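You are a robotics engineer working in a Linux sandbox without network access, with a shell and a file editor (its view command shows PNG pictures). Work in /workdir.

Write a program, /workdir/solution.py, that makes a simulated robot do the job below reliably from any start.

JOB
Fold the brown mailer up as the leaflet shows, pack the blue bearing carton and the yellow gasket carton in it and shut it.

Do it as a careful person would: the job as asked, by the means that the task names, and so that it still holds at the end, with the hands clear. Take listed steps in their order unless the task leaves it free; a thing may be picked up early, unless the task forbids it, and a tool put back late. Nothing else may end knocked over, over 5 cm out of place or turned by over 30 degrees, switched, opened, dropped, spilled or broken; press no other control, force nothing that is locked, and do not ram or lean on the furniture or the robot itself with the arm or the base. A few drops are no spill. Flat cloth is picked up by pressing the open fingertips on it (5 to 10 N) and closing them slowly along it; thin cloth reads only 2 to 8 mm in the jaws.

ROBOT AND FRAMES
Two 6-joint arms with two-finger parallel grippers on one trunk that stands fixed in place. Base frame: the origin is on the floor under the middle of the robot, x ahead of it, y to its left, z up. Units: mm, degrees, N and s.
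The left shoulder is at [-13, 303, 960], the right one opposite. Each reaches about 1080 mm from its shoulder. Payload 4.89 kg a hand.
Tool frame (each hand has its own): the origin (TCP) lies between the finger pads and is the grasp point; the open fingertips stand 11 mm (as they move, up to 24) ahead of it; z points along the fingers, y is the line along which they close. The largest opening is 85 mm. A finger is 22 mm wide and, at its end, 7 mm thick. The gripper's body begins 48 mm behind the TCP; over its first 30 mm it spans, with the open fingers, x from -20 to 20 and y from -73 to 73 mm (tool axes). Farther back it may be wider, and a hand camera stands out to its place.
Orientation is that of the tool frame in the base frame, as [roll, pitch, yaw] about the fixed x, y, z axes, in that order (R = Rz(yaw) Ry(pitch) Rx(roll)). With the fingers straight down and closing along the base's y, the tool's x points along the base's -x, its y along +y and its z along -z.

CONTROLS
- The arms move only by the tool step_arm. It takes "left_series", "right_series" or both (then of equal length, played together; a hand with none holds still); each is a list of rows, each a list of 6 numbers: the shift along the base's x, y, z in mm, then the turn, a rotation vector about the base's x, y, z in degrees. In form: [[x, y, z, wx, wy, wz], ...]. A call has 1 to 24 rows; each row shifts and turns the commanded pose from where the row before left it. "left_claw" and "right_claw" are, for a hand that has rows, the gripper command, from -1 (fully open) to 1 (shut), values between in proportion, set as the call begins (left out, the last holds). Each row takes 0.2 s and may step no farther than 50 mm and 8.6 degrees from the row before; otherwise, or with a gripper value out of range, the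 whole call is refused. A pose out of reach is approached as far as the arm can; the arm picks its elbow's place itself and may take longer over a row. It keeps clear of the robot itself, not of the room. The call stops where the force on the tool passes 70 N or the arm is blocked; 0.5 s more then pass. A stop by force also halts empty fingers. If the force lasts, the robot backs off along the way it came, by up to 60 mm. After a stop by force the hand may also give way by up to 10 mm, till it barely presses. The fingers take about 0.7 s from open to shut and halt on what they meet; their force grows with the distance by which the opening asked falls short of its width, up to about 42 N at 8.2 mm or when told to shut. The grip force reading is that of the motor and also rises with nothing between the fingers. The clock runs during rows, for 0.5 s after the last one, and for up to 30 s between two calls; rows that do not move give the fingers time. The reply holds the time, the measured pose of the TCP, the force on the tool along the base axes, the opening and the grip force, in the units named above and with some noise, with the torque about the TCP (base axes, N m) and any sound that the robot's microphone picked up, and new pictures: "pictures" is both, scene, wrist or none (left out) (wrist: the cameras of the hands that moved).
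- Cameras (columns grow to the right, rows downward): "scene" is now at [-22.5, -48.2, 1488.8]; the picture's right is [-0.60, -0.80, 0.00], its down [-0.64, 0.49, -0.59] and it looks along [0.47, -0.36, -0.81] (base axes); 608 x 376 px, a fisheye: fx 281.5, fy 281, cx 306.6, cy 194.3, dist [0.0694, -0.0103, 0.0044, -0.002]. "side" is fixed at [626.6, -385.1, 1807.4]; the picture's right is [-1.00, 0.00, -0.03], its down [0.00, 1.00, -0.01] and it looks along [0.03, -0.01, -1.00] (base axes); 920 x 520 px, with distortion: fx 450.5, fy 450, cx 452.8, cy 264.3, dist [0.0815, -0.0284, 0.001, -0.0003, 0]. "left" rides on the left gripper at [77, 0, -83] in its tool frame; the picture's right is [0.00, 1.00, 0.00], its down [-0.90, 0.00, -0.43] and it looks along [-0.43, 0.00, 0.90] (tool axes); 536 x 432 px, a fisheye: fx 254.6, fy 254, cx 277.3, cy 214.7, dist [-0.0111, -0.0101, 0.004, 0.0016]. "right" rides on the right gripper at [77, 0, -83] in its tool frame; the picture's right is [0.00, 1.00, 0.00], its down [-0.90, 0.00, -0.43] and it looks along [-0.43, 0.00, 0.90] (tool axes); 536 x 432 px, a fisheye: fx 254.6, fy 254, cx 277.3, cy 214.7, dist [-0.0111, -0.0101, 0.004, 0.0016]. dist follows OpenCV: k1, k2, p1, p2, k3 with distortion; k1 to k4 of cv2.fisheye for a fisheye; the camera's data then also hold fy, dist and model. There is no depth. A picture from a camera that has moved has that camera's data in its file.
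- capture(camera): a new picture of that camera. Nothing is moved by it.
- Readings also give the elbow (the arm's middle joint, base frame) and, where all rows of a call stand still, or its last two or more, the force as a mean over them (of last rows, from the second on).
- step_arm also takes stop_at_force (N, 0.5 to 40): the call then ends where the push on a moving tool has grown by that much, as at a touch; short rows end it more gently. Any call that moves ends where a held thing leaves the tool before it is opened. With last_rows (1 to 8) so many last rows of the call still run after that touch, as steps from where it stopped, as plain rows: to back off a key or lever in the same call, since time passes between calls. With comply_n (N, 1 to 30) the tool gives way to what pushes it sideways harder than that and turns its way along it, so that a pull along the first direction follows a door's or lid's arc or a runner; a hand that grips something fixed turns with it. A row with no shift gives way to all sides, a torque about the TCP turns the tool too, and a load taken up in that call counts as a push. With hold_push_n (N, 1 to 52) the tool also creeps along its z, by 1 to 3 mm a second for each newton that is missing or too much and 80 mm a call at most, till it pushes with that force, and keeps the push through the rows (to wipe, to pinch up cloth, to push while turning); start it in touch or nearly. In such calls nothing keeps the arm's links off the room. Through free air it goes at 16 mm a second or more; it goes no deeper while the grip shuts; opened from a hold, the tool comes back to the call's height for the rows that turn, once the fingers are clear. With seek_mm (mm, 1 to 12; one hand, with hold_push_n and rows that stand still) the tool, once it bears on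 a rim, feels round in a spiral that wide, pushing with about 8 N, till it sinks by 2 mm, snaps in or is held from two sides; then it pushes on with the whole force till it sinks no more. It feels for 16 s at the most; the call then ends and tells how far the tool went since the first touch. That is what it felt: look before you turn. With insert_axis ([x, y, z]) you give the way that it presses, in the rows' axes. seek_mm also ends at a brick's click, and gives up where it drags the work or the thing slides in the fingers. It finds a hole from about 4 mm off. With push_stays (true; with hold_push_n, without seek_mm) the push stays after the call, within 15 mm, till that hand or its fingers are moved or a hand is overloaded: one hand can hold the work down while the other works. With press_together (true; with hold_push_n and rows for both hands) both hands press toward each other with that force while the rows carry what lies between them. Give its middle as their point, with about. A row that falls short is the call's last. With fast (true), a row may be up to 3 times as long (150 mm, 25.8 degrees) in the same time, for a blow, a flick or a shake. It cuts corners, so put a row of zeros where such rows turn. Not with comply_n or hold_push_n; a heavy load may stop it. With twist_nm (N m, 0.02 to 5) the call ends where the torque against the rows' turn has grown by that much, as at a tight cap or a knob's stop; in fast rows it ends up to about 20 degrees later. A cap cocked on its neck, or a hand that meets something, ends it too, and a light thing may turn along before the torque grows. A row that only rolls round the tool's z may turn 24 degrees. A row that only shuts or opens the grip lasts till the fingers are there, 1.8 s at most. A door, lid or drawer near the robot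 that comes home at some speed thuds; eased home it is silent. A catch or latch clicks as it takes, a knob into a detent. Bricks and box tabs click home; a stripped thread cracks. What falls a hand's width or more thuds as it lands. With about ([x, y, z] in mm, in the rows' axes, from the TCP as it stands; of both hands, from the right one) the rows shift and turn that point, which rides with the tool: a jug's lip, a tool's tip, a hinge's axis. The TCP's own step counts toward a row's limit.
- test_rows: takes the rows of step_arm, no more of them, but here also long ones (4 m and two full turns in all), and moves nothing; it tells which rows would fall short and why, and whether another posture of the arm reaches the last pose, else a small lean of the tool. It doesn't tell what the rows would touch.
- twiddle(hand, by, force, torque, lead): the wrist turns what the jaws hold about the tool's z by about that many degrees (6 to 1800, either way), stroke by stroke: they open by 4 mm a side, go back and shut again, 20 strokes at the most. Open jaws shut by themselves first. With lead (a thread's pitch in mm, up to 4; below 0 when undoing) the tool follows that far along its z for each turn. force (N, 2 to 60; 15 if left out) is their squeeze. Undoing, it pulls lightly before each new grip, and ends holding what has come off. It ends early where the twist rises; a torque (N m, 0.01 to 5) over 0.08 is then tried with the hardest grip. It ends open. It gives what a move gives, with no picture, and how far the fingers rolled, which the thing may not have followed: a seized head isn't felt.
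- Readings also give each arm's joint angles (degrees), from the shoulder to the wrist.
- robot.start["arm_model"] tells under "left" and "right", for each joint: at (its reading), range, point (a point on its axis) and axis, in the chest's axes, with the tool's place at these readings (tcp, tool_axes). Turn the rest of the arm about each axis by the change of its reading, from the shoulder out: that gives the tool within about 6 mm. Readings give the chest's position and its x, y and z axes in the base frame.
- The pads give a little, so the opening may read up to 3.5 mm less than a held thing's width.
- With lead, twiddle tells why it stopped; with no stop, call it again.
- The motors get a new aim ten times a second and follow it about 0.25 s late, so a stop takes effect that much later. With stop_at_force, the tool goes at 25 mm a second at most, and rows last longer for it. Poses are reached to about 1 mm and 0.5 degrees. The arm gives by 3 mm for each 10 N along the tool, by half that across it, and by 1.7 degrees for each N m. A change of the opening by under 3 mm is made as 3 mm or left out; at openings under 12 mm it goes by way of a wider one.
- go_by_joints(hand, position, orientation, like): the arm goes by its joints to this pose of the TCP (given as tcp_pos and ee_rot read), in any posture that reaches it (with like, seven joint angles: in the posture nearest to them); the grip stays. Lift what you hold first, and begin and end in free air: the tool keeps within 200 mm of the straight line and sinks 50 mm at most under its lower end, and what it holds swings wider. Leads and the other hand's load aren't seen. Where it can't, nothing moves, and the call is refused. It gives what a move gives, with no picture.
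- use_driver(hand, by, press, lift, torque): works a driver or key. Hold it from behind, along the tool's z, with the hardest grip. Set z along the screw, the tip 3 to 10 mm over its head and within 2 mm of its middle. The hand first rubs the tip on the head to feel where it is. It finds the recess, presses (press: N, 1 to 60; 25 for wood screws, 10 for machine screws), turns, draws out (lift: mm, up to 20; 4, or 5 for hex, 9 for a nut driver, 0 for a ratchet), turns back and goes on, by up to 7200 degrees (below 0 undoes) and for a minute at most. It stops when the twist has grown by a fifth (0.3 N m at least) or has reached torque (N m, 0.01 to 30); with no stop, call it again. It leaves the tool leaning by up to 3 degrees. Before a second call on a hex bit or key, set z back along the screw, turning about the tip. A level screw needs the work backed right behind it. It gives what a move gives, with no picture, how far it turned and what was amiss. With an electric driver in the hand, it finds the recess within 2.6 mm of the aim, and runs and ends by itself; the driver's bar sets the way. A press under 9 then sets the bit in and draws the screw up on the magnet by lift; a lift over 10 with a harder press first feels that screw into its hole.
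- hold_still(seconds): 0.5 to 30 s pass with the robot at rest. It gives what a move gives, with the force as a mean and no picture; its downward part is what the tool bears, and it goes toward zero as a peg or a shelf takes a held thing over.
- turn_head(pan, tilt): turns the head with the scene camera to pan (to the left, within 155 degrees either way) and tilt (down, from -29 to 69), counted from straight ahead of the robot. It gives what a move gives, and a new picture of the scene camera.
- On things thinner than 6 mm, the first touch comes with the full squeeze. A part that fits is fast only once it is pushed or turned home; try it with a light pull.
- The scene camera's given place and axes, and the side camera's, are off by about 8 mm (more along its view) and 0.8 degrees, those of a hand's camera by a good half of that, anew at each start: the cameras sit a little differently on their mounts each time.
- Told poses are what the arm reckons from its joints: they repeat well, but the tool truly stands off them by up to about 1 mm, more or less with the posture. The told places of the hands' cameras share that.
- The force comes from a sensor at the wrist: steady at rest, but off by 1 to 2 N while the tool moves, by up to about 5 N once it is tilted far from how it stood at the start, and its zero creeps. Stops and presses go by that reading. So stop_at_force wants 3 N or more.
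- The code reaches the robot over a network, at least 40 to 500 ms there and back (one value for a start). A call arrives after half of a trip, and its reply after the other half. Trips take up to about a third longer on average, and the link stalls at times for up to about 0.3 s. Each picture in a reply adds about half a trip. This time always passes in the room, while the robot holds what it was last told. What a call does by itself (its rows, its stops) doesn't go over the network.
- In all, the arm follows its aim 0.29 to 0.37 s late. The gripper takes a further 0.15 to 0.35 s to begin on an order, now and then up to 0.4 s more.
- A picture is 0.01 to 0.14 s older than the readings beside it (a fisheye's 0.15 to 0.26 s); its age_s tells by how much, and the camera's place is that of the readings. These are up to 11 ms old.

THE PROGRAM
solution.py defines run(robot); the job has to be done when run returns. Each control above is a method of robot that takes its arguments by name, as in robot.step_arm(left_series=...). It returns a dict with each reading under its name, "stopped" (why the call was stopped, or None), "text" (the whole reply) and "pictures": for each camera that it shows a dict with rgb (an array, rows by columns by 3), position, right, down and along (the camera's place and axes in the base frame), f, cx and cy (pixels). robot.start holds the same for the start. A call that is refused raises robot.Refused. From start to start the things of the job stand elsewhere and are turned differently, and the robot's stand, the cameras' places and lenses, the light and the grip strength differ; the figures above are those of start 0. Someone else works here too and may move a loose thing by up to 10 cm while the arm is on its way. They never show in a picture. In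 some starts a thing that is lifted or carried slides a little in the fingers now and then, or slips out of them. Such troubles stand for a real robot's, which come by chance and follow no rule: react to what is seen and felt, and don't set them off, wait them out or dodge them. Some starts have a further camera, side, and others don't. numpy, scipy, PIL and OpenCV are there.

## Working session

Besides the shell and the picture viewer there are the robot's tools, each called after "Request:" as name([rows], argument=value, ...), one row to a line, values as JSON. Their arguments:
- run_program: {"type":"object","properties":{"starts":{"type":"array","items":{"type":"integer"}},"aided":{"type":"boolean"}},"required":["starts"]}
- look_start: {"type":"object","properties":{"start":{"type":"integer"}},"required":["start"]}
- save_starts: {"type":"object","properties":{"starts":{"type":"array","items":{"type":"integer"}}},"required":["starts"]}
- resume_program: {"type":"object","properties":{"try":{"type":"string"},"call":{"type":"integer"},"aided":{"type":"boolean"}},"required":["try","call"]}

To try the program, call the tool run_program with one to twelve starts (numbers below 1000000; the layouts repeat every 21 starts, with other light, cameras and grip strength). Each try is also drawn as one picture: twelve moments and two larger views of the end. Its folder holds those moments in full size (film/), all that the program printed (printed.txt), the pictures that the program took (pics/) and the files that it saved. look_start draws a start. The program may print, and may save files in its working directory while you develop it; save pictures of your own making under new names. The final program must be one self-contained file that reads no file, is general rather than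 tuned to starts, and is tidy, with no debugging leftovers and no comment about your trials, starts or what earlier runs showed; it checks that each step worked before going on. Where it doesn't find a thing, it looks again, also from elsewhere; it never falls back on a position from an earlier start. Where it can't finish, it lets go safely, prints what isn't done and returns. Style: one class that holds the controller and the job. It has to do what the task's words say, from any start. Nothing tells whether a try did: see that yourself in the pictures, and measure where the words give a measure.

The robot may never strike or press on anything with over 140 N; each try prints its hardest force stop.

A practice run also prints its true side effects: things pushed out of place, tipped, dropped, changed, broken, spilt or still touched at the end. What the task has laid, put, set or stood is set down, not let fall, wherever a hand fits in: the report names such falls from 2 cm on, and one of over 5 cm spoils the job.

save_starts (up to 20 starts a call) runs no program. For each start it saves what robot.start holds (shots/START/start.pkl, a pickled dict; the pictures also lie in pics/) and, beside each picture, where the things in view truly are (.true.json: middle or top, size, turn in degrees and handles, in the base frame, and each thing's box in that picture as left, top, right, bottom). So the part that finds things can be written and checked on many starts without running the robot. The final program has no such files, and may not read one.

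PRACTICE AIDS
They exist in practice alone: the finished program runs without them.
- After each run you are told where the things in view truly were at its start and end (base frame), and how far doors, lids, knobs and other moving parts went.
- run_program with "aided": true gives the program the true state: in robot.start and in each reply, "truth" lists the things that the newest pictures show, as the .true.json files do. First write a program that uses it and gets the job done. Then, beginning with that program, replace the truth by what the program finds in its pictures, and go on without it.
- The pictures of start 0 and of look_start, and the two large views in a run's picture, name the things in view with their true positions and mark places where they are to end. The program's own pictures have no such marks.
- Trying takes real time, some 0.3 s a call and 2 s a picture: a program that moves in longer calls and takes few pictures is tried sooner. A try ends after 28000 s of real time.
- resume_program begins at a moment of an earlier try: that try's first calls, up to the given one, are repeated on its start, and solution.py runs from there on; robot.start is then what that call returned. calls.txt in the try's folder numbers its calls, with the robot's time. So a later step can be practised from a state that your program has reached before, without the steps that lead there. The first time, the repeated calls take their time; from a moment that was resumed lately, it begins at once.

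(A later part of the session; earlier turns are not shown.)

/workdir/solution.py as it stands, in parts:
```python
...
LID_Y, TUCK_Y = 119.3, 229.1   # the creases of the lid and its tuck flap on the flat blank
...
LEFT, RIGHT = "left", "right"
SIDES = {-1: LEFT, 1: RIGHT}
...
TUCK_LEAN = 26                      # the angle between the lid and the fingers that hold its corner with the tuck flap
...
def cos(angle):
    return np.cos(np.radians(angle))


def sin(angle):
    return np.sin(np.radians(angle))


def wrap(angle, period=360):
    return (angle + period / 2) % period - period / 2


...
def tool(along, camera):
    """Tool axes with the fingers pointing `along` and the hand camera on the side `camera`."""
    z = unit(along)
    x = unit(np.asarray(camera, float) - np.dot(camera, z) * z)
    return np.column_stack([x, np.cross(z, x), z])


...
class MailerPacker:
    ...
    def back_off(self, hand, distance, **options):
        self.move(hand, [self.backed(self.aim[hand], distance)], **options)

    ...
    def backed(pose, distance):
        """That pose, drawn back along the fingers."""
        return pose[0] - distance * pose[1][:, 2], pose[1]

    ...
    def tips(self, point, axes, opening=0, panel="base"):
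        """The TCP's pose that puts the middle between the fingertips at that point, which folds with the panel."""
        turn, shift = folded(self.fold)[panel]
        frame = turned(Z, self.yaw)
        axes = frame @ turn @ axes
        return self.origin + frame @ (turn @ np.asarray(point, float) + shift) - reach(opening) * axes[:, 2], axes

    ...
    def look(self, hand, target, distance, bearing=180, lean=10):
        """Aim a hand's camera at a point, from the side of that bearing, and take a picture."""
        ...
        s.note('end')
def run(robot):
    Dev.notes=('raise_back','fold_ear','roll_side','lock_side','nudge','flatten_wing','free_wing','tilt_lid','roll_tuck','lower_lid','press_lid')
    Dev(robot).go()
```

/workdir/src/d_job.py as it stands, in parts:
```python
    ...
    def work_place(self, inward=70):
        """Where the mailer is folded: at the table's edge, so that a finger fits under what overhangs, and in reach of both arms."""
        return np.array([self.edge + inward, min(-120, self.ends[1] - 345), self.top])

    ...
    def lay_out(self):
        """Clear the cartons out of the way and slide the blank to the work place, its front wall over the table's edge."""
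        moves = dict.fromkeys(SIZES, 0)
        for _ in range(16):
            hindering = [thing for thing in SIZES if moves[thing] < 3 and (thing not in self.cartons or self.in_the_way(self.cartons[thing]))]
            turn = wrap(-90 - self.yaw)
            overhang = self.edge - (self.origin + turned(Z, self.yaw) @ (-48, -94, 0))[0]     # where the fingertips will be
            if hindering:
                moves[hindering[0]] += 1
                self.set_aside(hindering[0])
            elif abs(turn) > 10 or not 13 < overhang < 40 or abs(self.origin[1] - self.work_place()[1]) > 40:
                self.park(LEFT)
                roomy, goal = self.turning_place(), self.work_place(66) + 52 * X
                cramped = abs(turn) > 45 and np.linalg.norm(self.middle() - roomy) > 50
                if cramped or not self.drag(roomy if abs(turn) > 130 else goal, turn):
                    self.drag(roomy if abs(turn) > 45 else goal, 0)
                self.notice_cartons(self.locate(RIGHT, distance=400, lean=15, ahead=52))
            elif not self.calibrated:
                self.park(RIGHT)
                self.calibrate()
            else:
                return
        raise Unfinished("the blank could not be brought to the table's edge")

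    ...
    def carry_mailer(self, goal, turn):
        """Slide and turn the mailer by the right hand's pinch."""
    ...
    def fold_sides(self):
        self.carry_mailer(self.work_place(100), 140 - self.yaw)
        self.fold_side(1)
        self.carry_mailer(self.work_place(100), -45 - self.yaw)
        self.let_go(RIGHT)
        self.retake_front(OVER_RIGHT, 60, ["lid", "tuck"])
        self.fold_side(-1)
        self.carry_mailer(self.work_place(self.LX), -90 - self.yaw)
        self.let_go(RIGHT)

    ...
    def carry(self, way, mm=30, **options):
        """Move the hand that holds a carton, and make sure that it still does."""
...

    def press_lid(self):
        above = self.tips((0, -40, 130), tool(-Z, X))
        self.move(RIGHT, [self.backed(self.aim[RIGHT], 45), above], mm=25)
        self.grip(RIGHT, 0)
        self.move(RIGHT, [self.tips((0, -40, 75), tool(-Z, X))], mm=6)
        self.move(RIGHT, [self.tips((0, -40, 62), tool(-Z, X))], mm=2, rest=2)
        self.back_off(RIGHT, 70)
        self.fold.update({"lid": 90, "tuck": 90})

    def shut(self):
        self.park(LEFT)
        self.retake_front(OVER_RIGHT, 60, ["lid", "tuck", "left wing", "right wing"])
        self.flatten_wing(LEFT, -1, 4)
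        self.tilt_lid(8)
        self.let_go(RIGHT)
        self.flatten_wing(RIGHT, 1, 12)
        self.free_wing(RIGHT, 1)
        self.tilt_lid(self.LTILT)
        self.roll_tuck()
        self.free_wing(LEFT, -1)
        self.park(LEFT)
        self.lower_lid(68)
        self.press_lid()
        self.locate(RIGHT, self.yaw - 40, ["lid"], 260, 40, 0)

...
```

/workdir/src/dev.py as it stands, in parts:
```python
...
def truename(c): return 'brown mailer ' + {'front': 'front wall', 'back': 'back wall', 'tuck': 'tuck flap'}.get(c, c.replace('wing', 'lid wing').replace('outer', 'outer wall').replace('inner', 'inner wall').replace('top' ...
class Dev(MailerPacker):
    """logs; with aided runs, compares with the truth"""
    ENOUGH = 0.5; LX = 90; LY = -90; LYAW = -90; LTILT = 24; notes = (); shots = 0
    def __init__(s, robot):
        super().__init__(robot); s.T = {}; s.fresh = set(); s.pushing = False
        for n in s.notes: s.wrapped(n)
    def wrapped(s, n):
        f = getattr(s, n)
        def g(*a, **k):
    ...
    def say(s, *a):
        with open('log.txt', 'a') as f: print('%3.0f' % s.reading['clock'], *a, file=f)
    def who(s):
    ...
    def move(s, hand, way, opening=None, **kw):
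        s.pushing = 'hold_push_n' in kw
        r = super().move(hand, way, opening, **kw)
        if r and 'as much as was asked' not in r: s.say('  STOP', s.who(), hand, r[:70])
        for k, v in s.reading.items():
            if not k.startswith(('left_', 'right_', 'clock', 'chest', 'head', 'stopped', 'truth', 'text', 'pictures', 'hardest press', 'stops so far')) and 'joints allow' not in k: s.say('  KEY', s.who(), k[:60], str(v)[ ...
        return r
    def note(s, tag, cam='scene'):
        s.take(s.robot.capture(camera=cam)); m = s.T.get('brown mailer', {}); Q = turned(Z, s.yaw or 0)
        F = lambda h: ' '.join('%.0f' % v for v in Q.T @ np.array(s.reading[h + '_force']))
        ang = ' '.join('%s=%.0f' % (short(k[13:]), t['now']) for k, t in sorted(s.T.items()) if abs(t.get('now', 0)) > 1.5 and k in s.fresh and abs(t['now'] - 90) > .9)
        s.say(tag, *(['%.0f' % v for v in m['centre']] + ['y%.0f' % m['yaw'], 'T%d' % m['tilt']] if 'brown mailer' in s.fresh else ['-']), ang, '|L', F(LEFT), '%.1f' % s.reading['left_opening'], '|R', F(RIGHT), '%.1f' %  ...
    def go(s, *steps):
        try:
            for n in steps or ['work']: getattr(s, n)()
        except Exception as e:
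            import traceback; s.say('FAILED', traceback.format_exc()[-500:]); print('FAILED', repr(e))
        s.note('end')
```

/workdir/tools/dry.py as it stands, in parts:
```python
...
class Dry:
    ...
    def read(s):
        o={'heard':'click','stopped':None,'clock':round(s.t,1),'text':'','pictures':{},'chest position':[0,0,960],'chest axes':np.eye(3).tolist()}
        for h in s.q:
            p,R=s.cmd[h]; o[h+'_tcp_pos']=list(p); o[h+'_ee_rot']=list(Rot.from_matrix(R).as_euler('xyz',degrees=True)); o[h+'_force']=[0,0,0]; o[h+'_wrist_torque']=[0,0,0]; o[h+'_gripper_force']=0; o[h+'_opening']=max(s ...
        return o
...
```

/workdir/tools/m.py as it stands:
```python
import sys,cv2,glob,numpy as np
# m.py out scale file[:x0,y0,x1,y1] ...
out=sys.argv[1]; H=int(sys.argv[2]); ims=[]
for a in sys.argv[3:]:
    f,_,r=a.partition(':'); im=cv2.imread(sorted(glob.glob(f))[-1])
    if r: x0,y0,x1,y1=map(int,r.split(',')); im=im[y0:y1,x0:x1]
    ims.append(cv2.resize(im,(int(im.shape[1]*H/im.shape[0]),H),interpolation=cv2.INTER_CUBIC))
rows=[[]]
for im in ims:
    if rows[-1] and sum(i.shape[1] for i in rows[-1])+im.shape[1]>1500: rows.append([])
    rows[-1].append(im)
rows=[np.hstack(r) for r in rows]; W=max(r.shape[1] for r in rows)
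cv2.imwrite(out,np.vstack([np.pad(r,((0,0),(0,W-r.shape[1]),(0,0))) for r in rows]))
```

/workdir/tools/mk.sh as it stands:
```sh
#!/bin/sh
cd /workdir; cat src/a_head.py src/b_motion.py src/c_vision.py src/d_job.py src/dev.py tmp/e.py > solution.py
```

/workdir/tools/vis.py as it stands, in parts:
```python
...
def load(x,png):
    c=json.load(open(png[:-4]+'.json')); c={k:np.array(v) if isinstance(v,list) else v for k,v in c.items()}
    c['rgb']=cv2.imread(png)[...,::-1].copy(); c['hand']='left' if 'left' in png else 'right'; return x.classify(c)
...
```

```bash
cd /workdir; for k in 1 14; do echo == $k; cat runs/048_start$k/log.txt; done
```

```text
== 1
 10 survey top 746.4 edge 648 [-924.  248.] (882 -307 58) err -2.0 -1.1 -0.0 {'blue': array([837.3,  30.9]), 'yellow': array([ 952.1, -574.8])}
 25 touched 740.0
 31 #3 find_carton blue 1.00 (838 38 49) err -2.5 -0.9 0.2
 34 #4 pick blue 0.83 (838 38 49) err -3.2 -0.1 0.4
 76 #5 lay_out r 1.00 (813 -198 54) err 4.1 1.4 0.4 moved 19.1 -7.9 -3.5
 98 #6 lay_out r 0.09 1.00 (724 -215 -52) err 3.4 2.2 -0.2 moved 18.9 -29.6 23.4
117 #7 lay_out r 1.00 (735 -115 -95) err 3.7 2.0 -0.5 moved 24.9 2.1 -5.5
134 #8 lay_out r 1.00 (720 -122 -85) err 3.9 1.9 -0.4 moved 11.8 0.0 4.6
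165 calibrated 1.00 [ 2.4 -2.1  8.7 -0.1 -0.2  0.2 -2.3 -0.5 -3.   0.3  0.1 -0.1] edge 643.5 (720 -122 -85) err 0.3 0.3 -0.3
196 #15 raise_back r 0.96 (719 -119 54) err 0.1 0.5 0.1 moved -2.4 1.5 0.1 f=50/46
220   OFF raise_back r [-2.5  0.4 -4.9] 0.6 [1.3 0.2 0.4]
252 raise_back 719 -118 745 y54 T3 bw=81 fw=87 lbe=-21 |L 1 1 1 0.0 |R 0 -2 1 2.9
258 #16 fold_side l 0.86 (744 -120 140) err 1.5 0.2 -0.1 moved 2.0 0.2 -0.1 b=78/81 l=-1/-0 t=-0/-1 rbe=-26/-99
274 fold_ear(1,1,np.float64(-28.72981757476147)) 744 -120 745 y140 T3 bw=78 fw=87 lbe=-21 rbe=87 |L 0 0 -0 0.0 |R -2 0 1 2.9
284 fold_ear(1,-1,0) 744 -120 745 y140 T3 bw=78 fw=87 lbe=-21 rbe=87 row=-2 |L 0 0 0 0.0 |R -2 1 2 2.9
290 #17 fold_side l 0.91 (744 -120 140) err -0.2 0.4 -0.0 moved -1.7 0.2 0.1 b=76/78 l=-1/-0 t=1/-99
314 roll_side(1,) 744 -120 744 y140 T3 bw=80 fw=88 riw=109 rwt=61 |L 0 0 5 22.7 |R -1 0 -1 2.9
329   OFF seat_tabs l [ 2.  -0.4  4.3] 1.9 [-1.3  2.1 24.9]
351   OFF seat_tabs l [1.4 0.2 4.6] 1.4 [ 2.8  0.6 21.7]
351   KEY seat_tabs heard click, click
360 lock_side(1,) 745 -120 745 y140 T2 bw=88 fw=89 riw=100 rwt=79 |L 1 -0 0 45.4 |R -2 -0 0 2.9
380 #18 retake_front r 0.72 0.72 (743 -118 -45) err -0.6 -0.5 0.2 moved -1.1 1.5 0.2 l=-1/-0 t=1/-1
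394 #19 fold_side l 0.63 0.09 (743 -119 -45) err 0.4 0.2 0.3 moved 1.0 -0.3 0.2 b=89/88 l=-13/-0 t=-4/-1 lbe=-21/-99
410 fold_ear(-1,1,np.float64(-24.02334551799369)) 743 -118 742 y-45 T0 bw=88 riw=100 rwt=79 |L -0 0 1 0.0 |R 2 0 1 2.9
421 fold_ear(-1,-1,0) 743 -118 742 y-45 T0 bw=88 riw=100 rwt=79 |L -1 -1 -0 0.0 |R 1 -0 1 2.9
426 #20 fold_side l 0.58 0.22 (743 -119 -45) err -0.2 1.1 0.4 moved -0.6 0.9 0.1 b=90/88 l=-13/-0 t=-5/-99
451 roll_side(-1,) 742 -118 741 y-45 T0 bw=88 liw=62 lwt=98 riw=100 rwt=79 |L 7 -0 12 27.2 |R -1 -0 1 3.2
467   OFF seat_tabs l [ 2.2 -0.6  4.8] 0.8 [-4.9  4.4 20.1]
467   KEY seat_tabs heard click, click
475 lock_side(-1,) 743 -119 742 y-45 T0 liw=92 lwt=87 riw=100 rwt=79 |L -0 0 0 45.1 |R 1 1 1 2.9
491 #21 pack_both r 1.00 (733 -120 -90) err -0.8 0.3 0.2 moved -1.3 0.3 0.2 l=-0/-0 t=-1/-1
498 #22 find_carton blue 0.76 (907 180 74) err 0.4 0.3 0.3
501 #23 pick blue 0.80 (907 180 74) err -0.2 0.4 0.2
517 #24 stow l 0.96 (733 -120 -90) err -1.7 0.3 0.2 moved -0.9 0.0 -0.0
528 #25 inspect l 0.98 (733 -120 -90) err -1.6 0.4 0.2 moved 0.1 0.1 0.0 l=0/-0 t=0/-1
528 #25 inspect blue 0.98 (736 -136 90) err -0.4 0.8 0.2
536 nudge('left',1,np.float64(-10.44562228977442),np.float64(14.96139462677985)) 732 -131 741 y-90 T0 liw=92 lwt=87 rwt=79 |L -1 -0 0 0.0 |R 1 -0 1 30.1
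539 #26 inspect l 0.97 (732 -131 -90) err -0.7 0.6 0.3 moved -0.1 -10.7 0.1 l=-0/-0 t=1/-1
539 #26 inspect blue 0.99 (735 -166 89) err 0.1 0.3 -0.1
546 nudge('left',1,np.float64(8.721335090279075),np.float64(13.760863985477378)) 733 -132 741 y-90 T0 liw=92 lwt=87 riw=100 rwt=79 |L -0 -1 0 0.0 |R 1 0 -0 30.1
549 #27 inspect l 0.96 (733 -132 -90) err -1.8 0.2 0.4 moved -0.1 -1.5 0.1 l=-0/-0 t=-0/-1
549 #27 inspect blue 1.00 (735 -175 89) err 0.4 -0.6 0.4
557 #28 find_carton yellow 0.90 (952 -576 9) err 1.9 -0.2 0.4
560 #29 find_carton yellow 0.95 (952 -576 9) err 1.6 0.0 0.4
562 #30 pick yellow 1.00 (952 -576 9) err 0.6 0.4 0.4
585 #31 find_carton yellow 0.80 (936 -576 -10) err 3.4 0.1 -0.2
588 #32 pick yellow 1.00 (936 -576 -10) err 0.6 0.4 -0.2
603 #33 stow r 0.94 (733 -132 -90) err -0.6 0.4 0.2 moved 1.2 0.3 -0.2
614 #34 inspect r 0.99 (745 -130 -94) err -0.7 0.6 0.6 moved 11.8 2.2 -3.6 l=-0/-0 t=1/-1
614 #34 inspect yellow 0.86 (762 -111 0) err -0.2 0.0 0.1
616 #35 retake_front r 0.99 (745 -130 -94) err -0.6 0.4 0.6 moved 0.1 -0.1 -0.0 l=-0/-0 t=-1/-1 lw=0/1 rw=0/0
644 flatten_wing('left',-1,4) 745 -129 742 y-94 T0 liw=92 llw=172 lwt=87 riw=100 rwt=79 |L 2 0 2 8.0 |R 2 1 -0 2.9
646 tilt_lid(8,) 745 -129 742 y-93 T0 liw=92 llw=172 lwt=87 l=6 riw=100 rwt=79 |L 1 1 1 8.0 |R 2 1 0 3.2
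670 flatten_wing('right',1,12) 745 -130 742 y-94 T0 liw=92 llw=172 lwt=87 l=5 riw=100 rlw=169 rwt=79 |L 0 -2 1 8.0 |R 3 4 1 10.2
674 free_wing('right',1) 746 -131 742 y-93 T0 bw=91 liw=92 llw=172 lwt=87 l=5 rwt=79 |L 2 -0 1 8.0 |R 1 2 1 73.0
676 tilt_lid(24,) 745 -131 741 y-92 T0 bw=91 liw=92 llw=172 lwt=87 l=19 rwt=79 |L 2 -0 3 8.0 |R 0 2 2 73.0
700 roll_tuck 744 -131 742 y-93 T0 bw=91 liw=92 llw=172 lwt=87 l=20 rwt=79 tf=117 |L 2 -2 2 8.0 |R 0 3 0 36.5
703 free_wing('left',-1) 744 -131 741 y-93 T0 bw=91 liw=92 llw=120 lwt=87 l=20 rwt=79 tf=117 |L 2 -0 1 72.0 |R 2 1 2 35.5
711 lower_lid(68,) 747 -131 741 y-94 T0 bw=91 llw=103 lwt=87 l=66 riw=100 rwt=79 tf=113 |L -0 -1 0 72.0 |R 1 -0 2 35.5
724 press_lid 738 -128 741 y-93 T0 bw=91 fw=91 liw=92 llw=103 lwt=87 l=52 riw=100 rwt=79 tf=53 |L -0 -1 0 72.0 |R 0 1 -0 0.0
729 #36 shut r 0.66 0.58 (738 -128 -93) err -0.7 -0.1 -0.2 moved -7.1 1.5 0.2 l=93/50
734 end 738 -128 741 y-93 T0 riw=100 rwt=79 |L 0 -1 0 72.0 |R 0 1 0 0.0
== 14
 10 survey top 736.4 edge 696 [-880.  300.] (850 -243 47) err 1.5 -3.3 0.1 {'blue': array([822.2,  14.1]), 'yellow': array([ 999.1, -430.8])}
 22 touched 739.9
 28 #3 find_carton blue 1.00 (813 21 -4) err -4.4 1.6 0.1
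 31 #4 pick blue 1.00 (813 21 -4) err -3.9 -0.9 -0.4
 73 #5 lay_out r 1.00 (810 -207 46) err 0.0 -2.7 0.1 moved 9.7 -7.6 -1.0
 96 #6 lay_out r 0.09 1.00 (731 -216 -46) err 0.9 -2.0 -0.5 moved 14.1 -30.4 24.4
117 #7 lay_out r 1.00 (779 -117 -90) err 0.7 -2.4 -0.4 moved 14.2 -4.3 -0.4
135 #8 lay_out r 1.00 (761 -118 -89) err 1.5 -2.3 -0.3 moved 1.9 -0.3 0.7
169 calibrated 0.99 [ 1.3 -2.2  4.9 -0.6  0.2  0.1  4.2  2.2 -5.8  0.1  0.1 -0.3] edge 693.0 (761 -118 -89) err 0.2 1.7 0.1
200 #15 raise_back r 0.94 (770 -118 54) err -0.4 1.3 0.1 moved -1.4 3.3 0.1 f=49/46
225   OFF raise_back r [-3.3  0.7 -6.6] 0.8 [-0.1  0.   0.5]
258 raise_back 769 -118 743 y54 T1 bw=83 lbe=-28 l=-3 |L 0 -0 1 0.0 |R -0 -1 1 3.0
265 #16 fold_side l 0.95 (795 -122 140) err -1.6 2.4 -0.0 moved 0.4 0.4 -0.0 b=83/82 l=-5/-3 t=0/-1 rbe=-28/-99
281 fold_ear(1,1,np.float64(-31.35059147295844)) 795 -122 742 y140 T1 bw=79 lbe=-27 |L -1 1 0 0.0 |R -0 1 1 2.7
293 fold_ear(1,-1,0) 795 -122 742 y140 T1 bw=79 lbe=-27 |L -1 0 0 0.0 |R -1 1 1 2.7
299 #17 fold_side l 0.96 (795 -122 140) err -2.5 2.8 0.0 moved -1.0 0.4 0.0 b=79/79 l=-5/-3 t=0/-99
324 roll_side(1,) 795 -121 742 y140 T1 bw=81 l=-3 riw=100 rwt=70 |L -1 0 1 23.6 |R 1 1 1 3.0
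341   OFF seat_tabs l [ 1.7 -1.2  4.7] 1.7 [-1.9  0.6 21.2]
344   KEY seat_tabs heard click, click
350 lock_side(1,) 794 -121 742 y140 T1 bw=88 l=-4 riw=101 rwt=78 |L 1 1 -0 45.6 |R -1 0 1 2.7
372 #18 retake_front r 0.86 (792 -120 -45) err -1.0 1.6 -0.4 moved -2.0 1.6 -0.4 l=12/-4 t=-8/-1
386 #19 fold_side l 0.86 (792 -120 -45) err -0.3 1.5 -0.1 moved 0.7 -0.1 0.3 b=88/88 l=-4/-4 t=-1/-1 lbe=-26/-99
402 fold_ear(-1,1,np.float64(-29.35964032693116)) 792 -120 742 y-45 T0 bw=88 lbe=91 riw=101 rwt=78 |L 2 -1 -0 0.0 |R 1 -0 1 2.7
413 fold_ear(-1,-1,0) 792 -120 742 y-45 T0 bw=88 lfe=88 riw=101 rwt=78 |L 2 -1 -0 0.0 |R 0 -1 1 2.7
419 #20 fold_side l 0.96 (792 -120 -45) err -0.9 2.3 -0.1 moved -0.5 0.8 0.0 b=89/88 l=-4/-4 t=0/-99
444 roll_side(-1,) 791 -119 741 y-45 T0 bw=88 liw=63 lwt=97 riw=101 rwt=78 |L 8 -2 11 27.4 |R -4 -0 -0 3.0
454   KEY seat_tabs heard click, click
459   OFF seat_tabs l [ 1.7 -1.2  5.2] 1.1 [-0.1  0.8 17. ]
469 lock_side(-1,) 792 -120 742 y-45 T0 liw=92 lwt=88 riw=101 rwt=78 |L 0 0 -1 45.2 |R -0 -0 1 2.7
485 #21 pack_both r 0.99 (783 -123 -90) err -1.1 1.6 -0.1 moved -1.1 -1.4 -0.1 l=-3/-4 t=2/-1
493 #22 find_carton blue 1.00 (876 216 -14) err -0.8 0.8 -0.3
496 #23 pick blue 1.00 (876 216 -14) err -1.9 0.5 -0.0
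512 #24 stow l 0.92 (783 -123 -90) err -3.2 0.5 0.1 moved -2.1 -1.1 0.2
524 #25 inspect l 0.99 (783 -123 -90) err -2.5 0.5 -0.1 moved 0.8 -0.0 -0.2 l=-2/-4 t=2/-1
524 #25 inspect blue 0.96 (785 -140 0) err -1.7 1.2 -0.0
532 nudge('left',1,np.float64(-9.721274295920892),np.float64(14.934337570829477)) 783 -131 741 y-90 T0 liw=92 lwt=88 l=-4 riw=101 rwt=78 |L -0 0 -0 0.0 |R -0 0 0 30.0
536 #26 inspect l 0.98 (783 -131 -90) err -2.3 0.8 -0.0 moved 0.2 -7.6 0.1 l=-2/-4 t=2/-1
536 #26 inspect blue 1.00 (784 -169 -1) err -0.6 0.4 0.6
545 #27 find_carton yellow 0.72 (999 -427 124) err 2.5 2.4 0.2
547 #28 find_carton yellow 0.71 (999 -427 124) err 2.0 2.3 0.2
551 #29 pick yellow 1.00 (999 -427 124) err 0.4 1.1 0.3
575 #30 find_carton yellow 0.80 (948 -430 179) err -0.2 2.3 0.5
578 #31 pick yellow 1.00 (948 -430 179) err 1.1 2.1 0.4
595 #32 stow r 0.93 (783 -131 -90) err -0.0 1.9 -0.1 moved 2.3 1.1 -0.1
606 #33 inspect r 0.99 (783 -131 -90) err -0.7 1.5 0.1 moved -0.7 -0.4 0.2 l=-3/-4 t=1/-1
606 #33 inspect yellow 0.87 (786 -109 -180) err 1.9 0.9 0.4
609 #34 retake_front r 1.00 (783 -131 -90) err -0.6 1.6 0.0 moved 0.1 0.1 -0.1 l=-3/-4 t=0/-1 lw=0/0 rw=0/0
638 flatten_wing('left',-1,4) 782 -131 742 y-90 T0 liw=92 llw=172 lwt=88 l=-4 riw=101 rwt=78 |L 2 -1 1 7.6 |R 2 0 0 2.7
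640 tilt_lid(8,) 782 -131 742 y-90 T0 liw=92 llw=172 lwt=88 l=5 riw=101 rwt=78 |L 1 -0 4 7.6 |R 2 1 0 3.0
666 flatten_wing('right',1,12) 783 -132 741 y-90 T0 liw=92 llw=172 lwt=88 l=5 riw=101 rlw=170 rwt=78 |L 2 -2 1 7.6 |R 3 3 2 9.5
670 free_wing('right',1) 784 -133 742 y-89 T0 bw=91 liw=92 llw=172 lwt=88 l=4 riw=101 rlw=94 rwt=78 |L 2 0 -0 7.6 |R 1 -0 1 71.8
672 tilt_lid(24,) 785 -133 741 y-88 T0 bw=91 liw=92 llw=172 lwt=88 l=19 riw=101 rlw=94 rwt=78 |L 1 2 3 7.6 |R 1 -0 1 71.8
697 roll_tuck 784 -133 741 y-89 T0 bw=91 liw=92 llw=172 lwt=88 l=20 rlw=94 rwt=78 tf=114 |L 3 -1 1 7.6 |R 0 1 1 37.2
701 free_wing('left',-1) 784 -133 741 y-89 T0 bw=91 liw=92 llw=103 lwt=88 l=20 rlw=94 rwt=78 tf=112 |L 3 1 -0 72.6 |R 0 -1 2 36.5
711 lower_lid(68,) 786 -133 741 y-89 T0 bw=91 llw=103 lwt=88 l=65 riw=101 rlw=94 rwt=78 tf=111 |L 1 -0 -0 72.6 |R -0 -0 3 36.9
723 press_lid 777 -127 741 y-88 T0 bw=91 fw=91 liw=92 llw=103 lwt=88 l=52 riw=101 rlw=94 rwt=78 tf=51 |L 0 0 -1 72.6 |R -0 -0 0 0.0
727 #35 shut r 0.78 0.48 (777 -127 -88) err -0.9 1.7 -0.1 moved -6.3 4.1 1.9 l=93/50
732 end 777 -127 741 y-88 T0 riw=101 rlw=94 rwt=78 |L -0 -1 -1 72.6 |R -1 0 1 0.0
```

```bash
cd /workdir; for k in 0 10; do echo == $k; cat runs/048_start$k/log.txt; done
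```

```text
== 0
 10 survey top 735.1 edge 600 [-996.  188.] (771 -325 -114) err 4.8 -11.4 0.3 {'blue': array([714.8, -86. ]), 'yellow': array([ 727., -739.])}
 22 touched 740.0
 27 #3 find_carton blue 1.00 (706 -68 -15) err 2.6 -5.4 -0.0
 30 #4 pick blue 1.00 (706 -68 -15) err 3.4 -3.4 0.1
 77 #5 lay_out r 0.12 1.00 (697 -134 -83) err 4.8 -11.1 0.2 moved 44.2 -4.1 7.2
 95 #6 lay_out r 0.95 (659 -148 -92) err 4.5 -11.5 0.4 moved 0.4 -1.0 -1.6
124 calibrated 0.99 [ 1.4 -1.6 -5.9  0.1  0.4 -0.   7.7 -2.3 -5.1  0.   0.3  0.3] edge 592.5 (659 -148 -92) err 0.2 -0.2 0.2
154 #13 raise_back r 0.95 (669 -157 54) err 0.0 -0.1 0.1 moved -1.5 -0.1 0.1 f=50/46
198   OFF raise_back l [-0.6 -0.4  4.5] 0.2 [-19.7  16.5  21.8]
210 raise_back 669 -156 742 y54 T0 bw=83 lbe=-28 l=-3 |L -0 -1 1 0.0 |R 0 -0 0 2.8
218 #14 fold_side l 0.98 (691 -156 140) err -0.5 -1.1 -0.5 moved -2.0 -0.1 -0.5 b=83/82 l=-5/-3 t=-0/-1 rbe=-28/-99
233 fold_ear(1,1,np.float64(-31.421818114339693)) 691 -156 742 y140 T0 bw=78 lbe=-27 rbe=87 |L -1 -2 -2 0.0 |R 2 -2 1 2.8
244 fold_ear(1,-1,0) 691 -156 742 y140 T0 bw=79 lbe=-27 rbe=87 rfe=89 |L -2 -3 -2 0.0 |R 1 -0 1 2.8
250 #15 fold_side l 0.97 (691 -157 140) err -0.7 0.2 -0.5 moved -0.2 0.3 0.0 b=79/79 l=-4/-3 t=-1/-99
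275 roll_side(1,) 690 -156 742 y140 T0 bw=82 l=-3 riw=97 rwt=72 |L 0 -0 3 22.8 |R 0 -1 -1 2.8
289   OFF seat_tabs l [ 1.2 -0.7  4.6] 1.4 [-6.6  1.4 25.6]
308   OFF seat_tabs l [ 0.7 -1.1  4.6] 1.5 [-6.7  1.4 25.7]
329   OFF seat_tabs l [ 1.4 -1.2  5.5] 0.4 [-8.8  3.2 26.8]
338 FAILED es()
    ~~~~~~~~~~~~~~~^^
  File "solution.py", line 904, in fold_sides
    self.fold_side(1)
    ~~~~~~~~~~~~~~^^^
  File "solution.py", line 899, in fold_side
    self.lock_side(side)
    ~~~~~~~~~~~~~~^^^^^^
  File "solution.py", line 1181, in g
    r = f(*a, **k); s.note(n + str(a or '').replace(' ', '')); return r
  File "solution.py", line 884, in lock_side
    raise Unfinished("the tabs of a side wall did not click home")
<run_path>.Unfinished: the tabs of a side wall did not click home

338 end 690 -156 742 y140 T1 bw=82 l=-3 riw=109 rwt=70 |L 0 -1 -0 44.8 |R 1 -1 0 3.2
== 10
 11 survey top 743.1 edge 592 [-924.  256.] (819 -237 103) err -5.3 2.9 -0.3 {'yellow': array([ 803.4, -669.7]), 'blue': array([681.3, -82. ])}
 23 touched 740.1
 30 #3 find_carton blue 1.00 (683 -85 -41) err 0.6 7.3 0.1
 33 #4 pick blue 0.99 (683 -85 -41) err -0.1 7.8 -0.2
 79 #5 lay_out r 1.00 (774 -153 104) err -1.8 3.2 0.0 moved 13.5 2.7 1.3
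102 #6 lay_out r 0.09 1.00 (696 -112 -153) err -2.8 3.4 -0.2 moved 24.1 31.5 -27.2
116   OFF drag r [-4.5 -1.2 -4.9] 1.5 [ 0.1  0.7 -0.4]
122 #7 lay_out r 1.00 (687 -101 -93) err -1.8 3.7 -0.3 moved 27.8 19.9 -3.3
141 #8 lay_out r 1.00 (671 -126 -85) err -1.9 3.5 -0.2 moved 13.3 -0.9 4.8
173 calibrated 1.00 [-3.8  0.7  9.8 -0.2 -0.2 -0.1 -1.3 -0.   0.2 -0.3 -0.2 -0.1] edge 593.0 (671 -126 -85) err 0.7 0.3 -0.2
205 #15 raise_back r 0.96 (670 -123 54) err 0.1 0.2 0.2 moved -0.9 -2.8 0.2 f=50/46
265 raise_back 669 -122 742 y55 T1 bw=85 lbe=-34 l=-6 |L 0 -1 -1 0.0 |R -0 0 1 3.2
273 FAILED ~~~~~~~~~~~^^^^^^^^^^^^^^^^^^^^^^^^^^^^^^^^^^^^^^
  File "solution.py", line 729, in carry_mailer
    self.move(RIGHT, way, deg=8.3)
    ~~~~~~~~~^^^^^^^^^^^^^^^^^^^^^
  File "solution.py", line 1220, in move
    r = super().move(hand, way, opening, **kw)
  File "solution.py", line 255, in move
    raise Unfinished(f"the {hand} hand fell short: {short[0]}")
<run_path>.Unfinished: the right hand fell short: row 4 (row 4: joint 6 at its end (1 is at the shoulder); short by 3.0 mm and 3.0 degrees)

273 end 690 -121 743 y-156 T1 bw=82 lbe=-34 l=-6 rbe=-34 |L 0 -1 -1 0.0 |R 1 -0 2 2.8
```

```bash
cd /workdir
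ls runs/048_start1/pics | tr '\n' ' '; sed -n 1,3p runs/048_start1/calls.txt; grep -n "capture" runs/048_start1/calls.txt | sed -n 14,60p | cut -c1-60 | tr '\n' ';'
```

```text
000_left.json 000_left.png 000_right.json 000_right.png 000_scene.json 000_scene.png 000_side.json 000_side.png 006_left.json 006_left.png 009_right.json 009_right.png 021_left.json 021_left.png 023_left.json 023_left.png 051_right.json 051_right.png 064_right.json 064_right.png 076_right.json 076_right.png 087_right.json 087_right.png 091_left.json 091_left.png 093_left.json 093_left.png 095_left.json 095_left.png 101_right.json 101_right.png 103_right.json 103_right.png 105_right.json 105_right.png 122_right.json 122_right.png 152_scene.json 152_scene.png 155_left.json 155_left.png 162_scene.json 162_scene.png 167_scene.json 167_scene.png 170_left.json 170_left.png 184_scene.json 184_scene.png 205_scene.json 205_scene.png 215_right.json 215_right.png 221_left.json 221_left.png 228_scene.json 228_scene.png 233_scene.json 233_scene.png 236_left.json 236_left.png 250_scene.json 250_scene.png 262_scene.json 262_scene.png 270_right.json 270_right.png 274_left.json 274_left.png 277_left.json 277_left.png 285_left.json 285_left.png 293_left.json 293_left.png 298_scene.json 298_scene.png 301_left.json 301_left.png 306_scene.json 306_scene.png 309_left.json 309_left.png 313_right.json 313_right.png 315_right.json 315_right.png 317_right.json 317_right.png 331_right.json 331_right.png 333_right.json 333_right.png 341_right.json 341_right.png 349_right.json 349_right.png 351_right.json 351_right.png 365_scene.json 365_scene.png 367_scene.json 367_scene.png 378_scene.json 378_scene.png 381_scene.json 381_scene.png 383_scene.json 383_scene.png 394_scene.json 394_scene.png 397_scene.json 397_scene.png 401_scene.json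 401_scene.png 409_scene.json 409_scene.png 412_right.json 412_right.png 415_scene.json 415_scene.png 1 1.4 s step_arm
2 2.8 s step_arm
3 3.8 s step_arm
83:83 165.5 s capture;97:97 195.8 s capture;122:122 252.1 s capture;125:125 258.5 s capture;131:131 273.6 s capture;136:136 284.5 s capture;139:139 289.9 s capture;152:152 314.7 s capture;171:171 359.7 s capture;180:180 380.5 s capture;186:186 394.5 s capture;192:192 410.0 s capture;197:197 421.0 s capture;200:200 426.5 s capture;213:213 451.3 s capture;224:224 475.6 s capture;232:232 491.0 s capture;236:236 498.6 s capture;238:238 501.6 s capture;246:246 516.8 s capture;253:253 528.3 s capture;258:258 536.0 s capture;261:261 539.2 s capture;266:266 546.2 s capture;269:269 549.4 s capture;273:273 557.4 s capture;275:275 559.7 s capture;277:277 562.7 s capture;290:290 585.0 s capture;292:292 587.9 s capture;300:300 603.6 s capture;307:307 613.9 s capture;309:309 616.3 s capture;322:322 644.2 s capture;324:324 646.3 s capture;335:335 670.6 s capture;338:338 674.0 s capture;340:340 676.2 s capture;351:351 699.7 s capture;354:354 703.2 s capture;358:358 711.5 s capture;366:366 724.6 s capture;369:369 728.9 s capture;372:372 733.7 s capture;
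```

View /workdir/runs/048_start1/film.png

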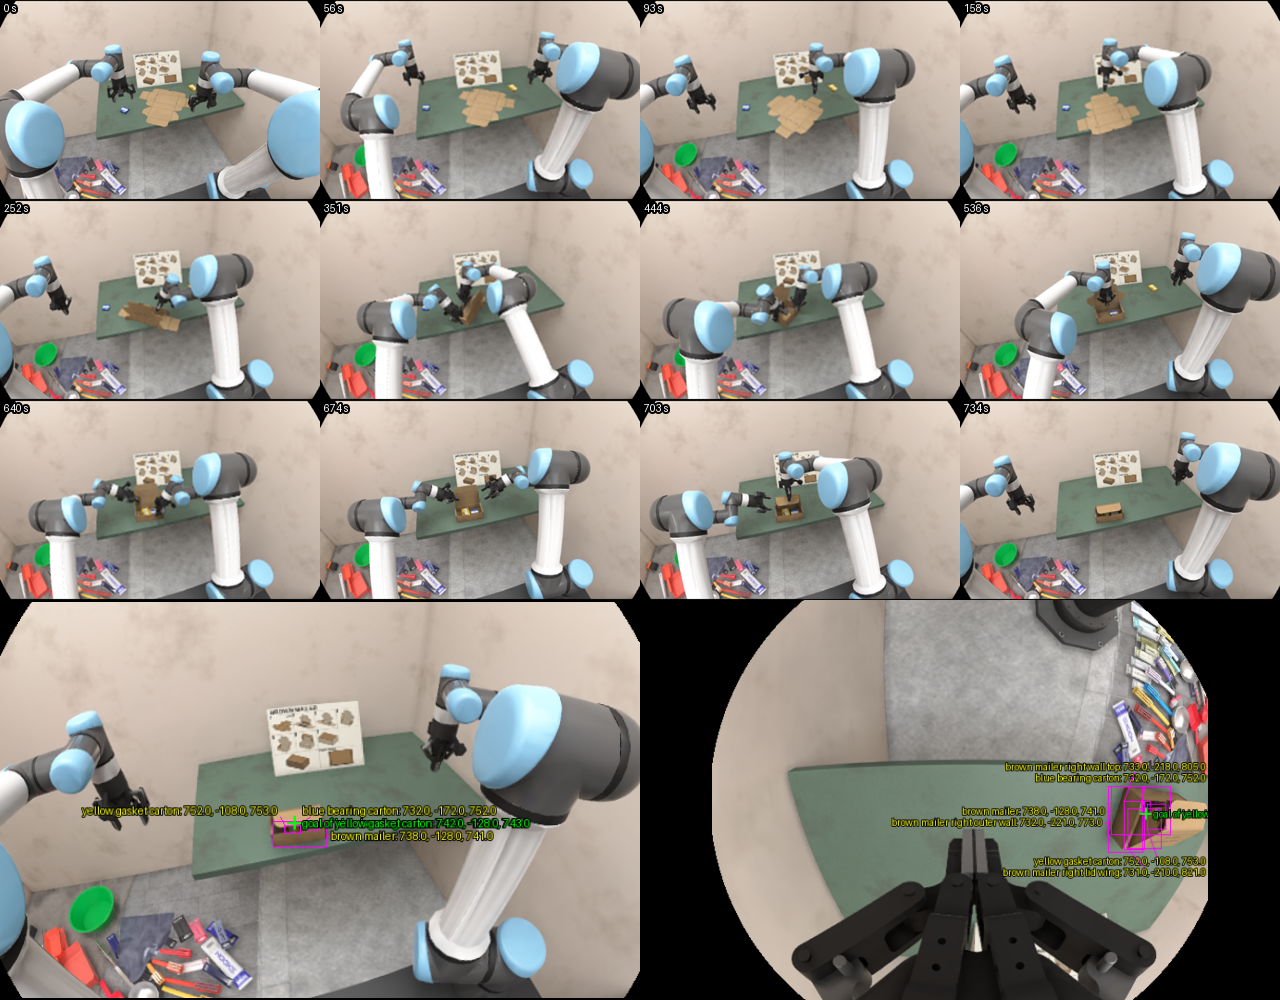

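```bash
cd /workdir; export PYTHONPATH=tools:$PYTHONPATH; P=runs/048_start1/pics; python3 tools/m.py tmp/m.png 330 $P/341_right.png runs/048_start14/pics/$(ls runs/048_start14/pics | grep right.png | tail -4 | head -1) $P/349_right.png $P/412_right.png; sed -n 290,307p runs/048_start1/calls.txt | tr '\n' ';'; ls runs/048_start1
```

```text
290 585.0 s capture;291 587.8 s step_arm;292 587.9 s capture;293 589.3 s step_arm;294 591.5 s step_arm;295 593.7 s step_arm;296 595.9 s step_arm;297 596.9 s step_arm;298 600.0 s step_arm;299 603.4 s step_arm;300 603.6 s capture;301 605.5 s step_arm;302 606.8 s step_arm;303 609.0 s step_arm;304 610.8 s step_arm;305 612.0 s step_arm;306 613.8 s step_arm;307 613.9 s capture;calls.txt
film
film.png
log.txt
pics
printed.txt
solution.py
```

View /workdir/tmp/m.png

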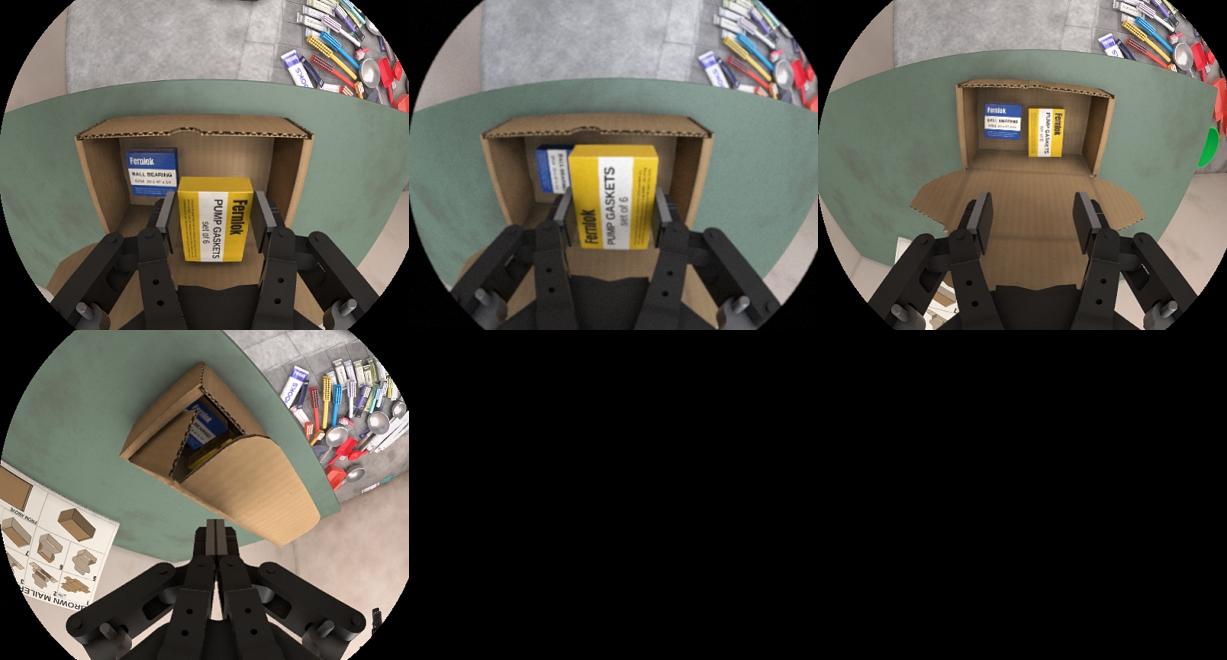

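```bash
cd /workdir; python3 - <<'E'
p='src/d_job.py'; s=open(p).read()
old=s[s.index("    def press_lid(self):"):s.index("    def shut(self):")]
new='''    def press_lid(self):
        """Turn the hand upright about the fingertip that lies on the lid, which frees the tuck flap, and press the lid home."""
        opening, way = 32 / cos(TUCK_LEAN), []
        start = self.fold["lid"]
        for self.fold["lid"], lean in [*zip(np.linspace(start, 73, 7), np.linspace(start - TUCK_LEAN, 0, 7)), (78, 0), (84, 0), (90, 0)]:
            slant = self.fold["lid"] - lean
            tip = np.array([10, LID_Y + 83, 0]) + opening / 2 * np.array([0, sin(slant), cos(slant)])
            way.append(self.tips(tip, tool((0, -cos(slant), sin(slant)), X), opening, "lid"))
        self.move(RIGHT, way[1:7], rest=1)
        self.note('upright')
        self.move(RIGHT, way[7:], mm=4, rest=1)
        self.note('down')
        self.move(RIGHT, [self.backed(way[-1], -4)], mm=2, rest=2)
        self.note('pressed')
        self.back_off(RIGHT, 70, mm=10)
        self.fold["tuck"] = 90

'''
s=s.replace(old,new)
s=s.replace('''            turn = wrap(-90 - self.yaw)
            overhang''','''            turn = wrap(-90 - self.yaw)
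            overhang''')
s=s.replace("self.carry_mailer(self.work_place(100), 140 - self.yaw)","self.carry_mailer(self.work_place(100), wrap(140 - self.yaw))")
s=s.replace("self.carry_mailer(self.work_place(100), -45 - self.yaw)","self.carry_mailer(self.work_place(100), -((self.yaw + 45) % 360))")
s=s.replace("self.carry_mailer(self.work_place(self.LX), -90 - self.yaw)","self.carry_mailer(self.work_place(self.LX), wrap(-90 - self.yaw))")
open(p,'w').write(s)
p='src/dev.py'; s=open(p).read()
s=s.replace('''class Dev(MailerPacker):''','''class Counted:
    def __init__(s, r): s.r = r; s.n = 0; s.start = r.start; s.Refused = r.Refused
    def __getattr__(s, k):
        f = getattr(s.r, k)
        def g(*a, **kw): s.n += 1; return f(*a, **kw)
        return g
KEEP = 'aim top edge ends cartons held pinch origin yaw fold mounts calibrated green light reading'.split()
class Dev(MailerPacker):''')
s=s.replace("super().__init__(robot); s.T","super().__init__(Counted(robot)); s.T")
s=s.replace('''    def go(s, *steps):''','''    def dump(s, tag):
        import pickle
        d = {k: getattr(s, k) for k in KEEP}; d['reading'] = {k: v for k, v in s.reading.items() if k.startswith(('left_', 'right_', 'clock'))}
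        with open('states.pkl', 'ab') as f: pickle.dump((s.robot.n, tag, d), f)
    def restore(s, n, text):
        import pickle, base64
        s.__dict__.update(pickle.loads(base64.b64decode(text))); s.robot.n = n; return s
    def go(s, *steps):''')
s=s.replace('''s.reading['right_opening'])
''','''s.reading['right_opening'])
        s.dump(tag)
''')
s=s.replace("print('%3.0f' % s.reading['clock'], *a","print('c%d' % s.robot.n, *a")
open(p,'w').write(s)
E
cat > tools/res.py <<'E'
"""res.py try call 'python lines using x' -> tmp/e.py that restores the Dev state dumped at that call"""
import sys,pickle,base64,os
f=open(f'/workdir/runs/{sys.argv[1]}/states.pkl','rb'); S={}
while 1:
    try: n,t,d=pickle.load(f); S[n]=(t,d)
    except EOFError: break
if len(sys.argv)<3: print({n:t for n,(t,d) in S.items()}); sys.exit()
n=int(sys.argv[2]); body=sys.stdin.read()
open('/workdir/tmp/e.py','w').write("def run(robot):\n    Dev.notes=%s\n    x=Dev(robot).restore(%d,%r)\n    def steps():\n%s\n    x.steps=steps; x.go('steps')\n"%(tuple(sys.argv[3].split()) if len(sys.argv)>3 else (),n,base64.b64encode(pickle.dumps(S[n][1])).decode(),''.join('        '+l+'\n' for l in body.splitlines())))
os.system('/workdir/tools/mk.sh'); print('restored',S[n][0])
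E
grep -n "^3[34][0-9]" runs/048_start14/calls.txt | cut -d: -f2 | tr '\n' ';'
cat > tmp/e.py <<'E'
def run(robot):
    x=Dev(robot); x.top=739.9; x.edge=693; x.ends=(-880,300); x.origin=np.array([782.4,-129.4,739.9]); x.yaw=-90; x.calibrated=True
    x.mounts=dict(zip(x.mounts,[1.3,-2.2,4.9,-0.6,0.2,0.1,4.2,2.2,-5.8,0.1,0.1,-0.3]))
    x.fold={'front':90,'back':88,'lid':68,'tuck':115,'left wing':92,'right wing':92,**{f'{h} {n}':90 for h in SIDES.values() for n in ("outer","top","inner","back ear","front ear")}}
    x.press_lid(); x.note('released'); robot.hold_still(seconds=5); x.note('later')
    x.look(RIGHT,x.origin+35*Z,260,x.yaw-60,50); x.look(RIGHT,x.origin+35*Z,260,x.yaw-120,50); x.note('end')
E
sed -i 's/^def run(robot):$/def run(robot):/' tmp/e.py; tools/mk.sh
```

```text
330 691.1 s step_arm;331 693.1 s step_arm;332 694.9 s step_arm;333 697.0 s step_arm;334 697.3 s capture;335 698.7 s step_arm;336 700.0 s step_arm;337 701.3 s step_arm;338 701.5 s capture;339 703.1 s step_arm;340 707.1 s step_arm;341 710.6 s step_arm;342 710.8 s capture;343 713.4 s step_arm;344 715.7 s step_arm;345 718.6 s step_arm;346 721.3 s step_arm;347 722.6 s step_arm;348 722.9 s capture;349 724.1 s step_arm;
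```

Request:
resume_program(try="runs/048_start14", call=342, aided=true)

```text
start 14: the program ran to its end; ended at 737 s after 16 calls; force stops 0; side effects: none; picture: runs/049_start14/film.png
truly, at the start (base frame, mm): brown mailer middle [850.0, -243.0, 741.0], turned 47.0 degrees; blue bearing carton middle [813.0, 21.0, 749.0], turned -4.0 degrees; brown mailer inside top [848.0, -241.0, 743.0], turned 47.0 degrees; yellow gasket carton middle [999.0, -427.0, 750.0], turned 124.0 degrees; brown mailer left inner wall middle [718.0, -385.0, 741.0], turned to 0.0 degrees (shut 90.0, open 0.0); brown mailer left wall top middle [741.0, -360.0, 741.0], turned to 0.0 degrees (shut 90.0, open 0.0); brown mailer left outer wall middle [765.0, -335.0, 741.0], turned to -0.0 degrees (shut 90.0, open 0.0); brown mailer tuck flap middle [663.0, -68.0, 741.0], turned to -0.0 degrees (shut 90.0, open 0.0); brown mailer left back ear middle [709.0, -268.0, 741.0], turned to 0.0 degrees (shut 90.0, open 0.0); brown mailer left front ear middle [835.0, -387.0, 741.0], turned to -0.0 degrees (shut 90.0, open 0.0); brown mailer left lid wing middle [651.0, -201.0, 741.0], turned to 0.0 degrees (shut 90.0, open 0.0); brown mailer lid middle [723.0, -124.0, 741.0], turned to -0.0 degrees (shut 90.0, open 0.0); brown mailer right lid wing middle [795.0, -47.0, 741.0], turned to 0.0 degrees (shut 90.0, open 0.0)
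truly, at the end (base frame, mm): brown mailer middle [785.0, -133.0, 741.0], turned -90.0 degrees; blue bearing carton middle [778.0, -172.0, 752.0], turned 0.0 degrees; brown mailer inside top [789.0, -133.0, 743.0], turned -90.0 degrees; yellow gasket carton middle [781.0, -111.0, 753.0], turned -179.0 degrees; brown mailer left wall top middle [785.0, -42.0, 805.0], turned to 87.8 degrees (shut 90.0, open 0.0); brown mailer lid middle [786.0, -133.0, 803.0], turned to 90.7 degrees (shut 90.0, open 0.0); brown mailer front wall middle [728.0, -133.0, 773.0], turned to 89.2 degrees (shut 90.0, open 0.0); brown mailer tuck flap middle [731.0, -133.0, 773.0], turned to 88.9 degrees (shut 90.0, open 0.0); brown mailer left front ear middle [753.0, -43.0, 772.0], turned to 89.5 degrees (shut 90.0, open 0.0); brown mailer left lid wing middle [786.0, -56.0, 780.0], turned to 103.2 degrees (shut 90.0, open 0.0); brown mailer left inner wall middle [785.0, -46.0, 774.0], turned to 91.5 degrees (shut 90.0, open 0.0); brown mailer left outer wall middle [785.0, -39.0, 773.0], turned to 89.6 degrees (shut 90.0, open 0.0); brown mailer left back ear middle [816.0, -42.0, 771.0], turned to 89.5 degrees (shut 90.0, open 0.0); brown mailer right wall top middle [786.0, -223.0, 805.0], turned to 77.9 degrees (shut 90.0, open 0.0); brown mailer back wall middle [841.0, -132.0, 773.0], turned to 91.2 degrees (shut 90.0, open 0.0); brown mailer right lid wing middle [787.0, -213.0, 780.0], turned to 94.2 degrees (shut 90.0, open 0.0)
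truly, parts that move: brown mailer left inner wall turns from 90 (shut) to 0 (open) degrees: 0 at the start, 0 to 107.6 on the way, 91.5 at the end; brown mailer left wall top turns from 90 (shut) to 0 (open) degrees: 0 at the start, 0 to 99.4 on the way, 87.8 at the end; brown mailer left outer wall turns from 90 (shut) to 0 (open) degrees: -0 at the start, -0 to 90.4 on the way, 89.6 at the end; brown mailer tuck flap turns from 90 (shut) to 0 (open) degrees: -0 at the start, -3.3 to 113.7 on the way, 88.9 at the end; brown mailer left back ear turns from 90 (shut) to 0 (open) degrees: 0 at the start, -50.5 to 172 on the way, 89.5 at the end; brown mailer left front ear turns from 90 (shut) to 0 (open) degrees: -0 at the start, -0 to 169 on the way, 89.5 at the end; brown mailer left lid wing turns from 90 (shut) to 0 (open) degrees: 0 at the start, 0 to 172 on the way, 103.2 at the end; brown mailer lid turns from 90 (shut) to 0 (open) degrees: -0 at the start, -15.3 to 90.7 on the way, 90.7 at the end
```

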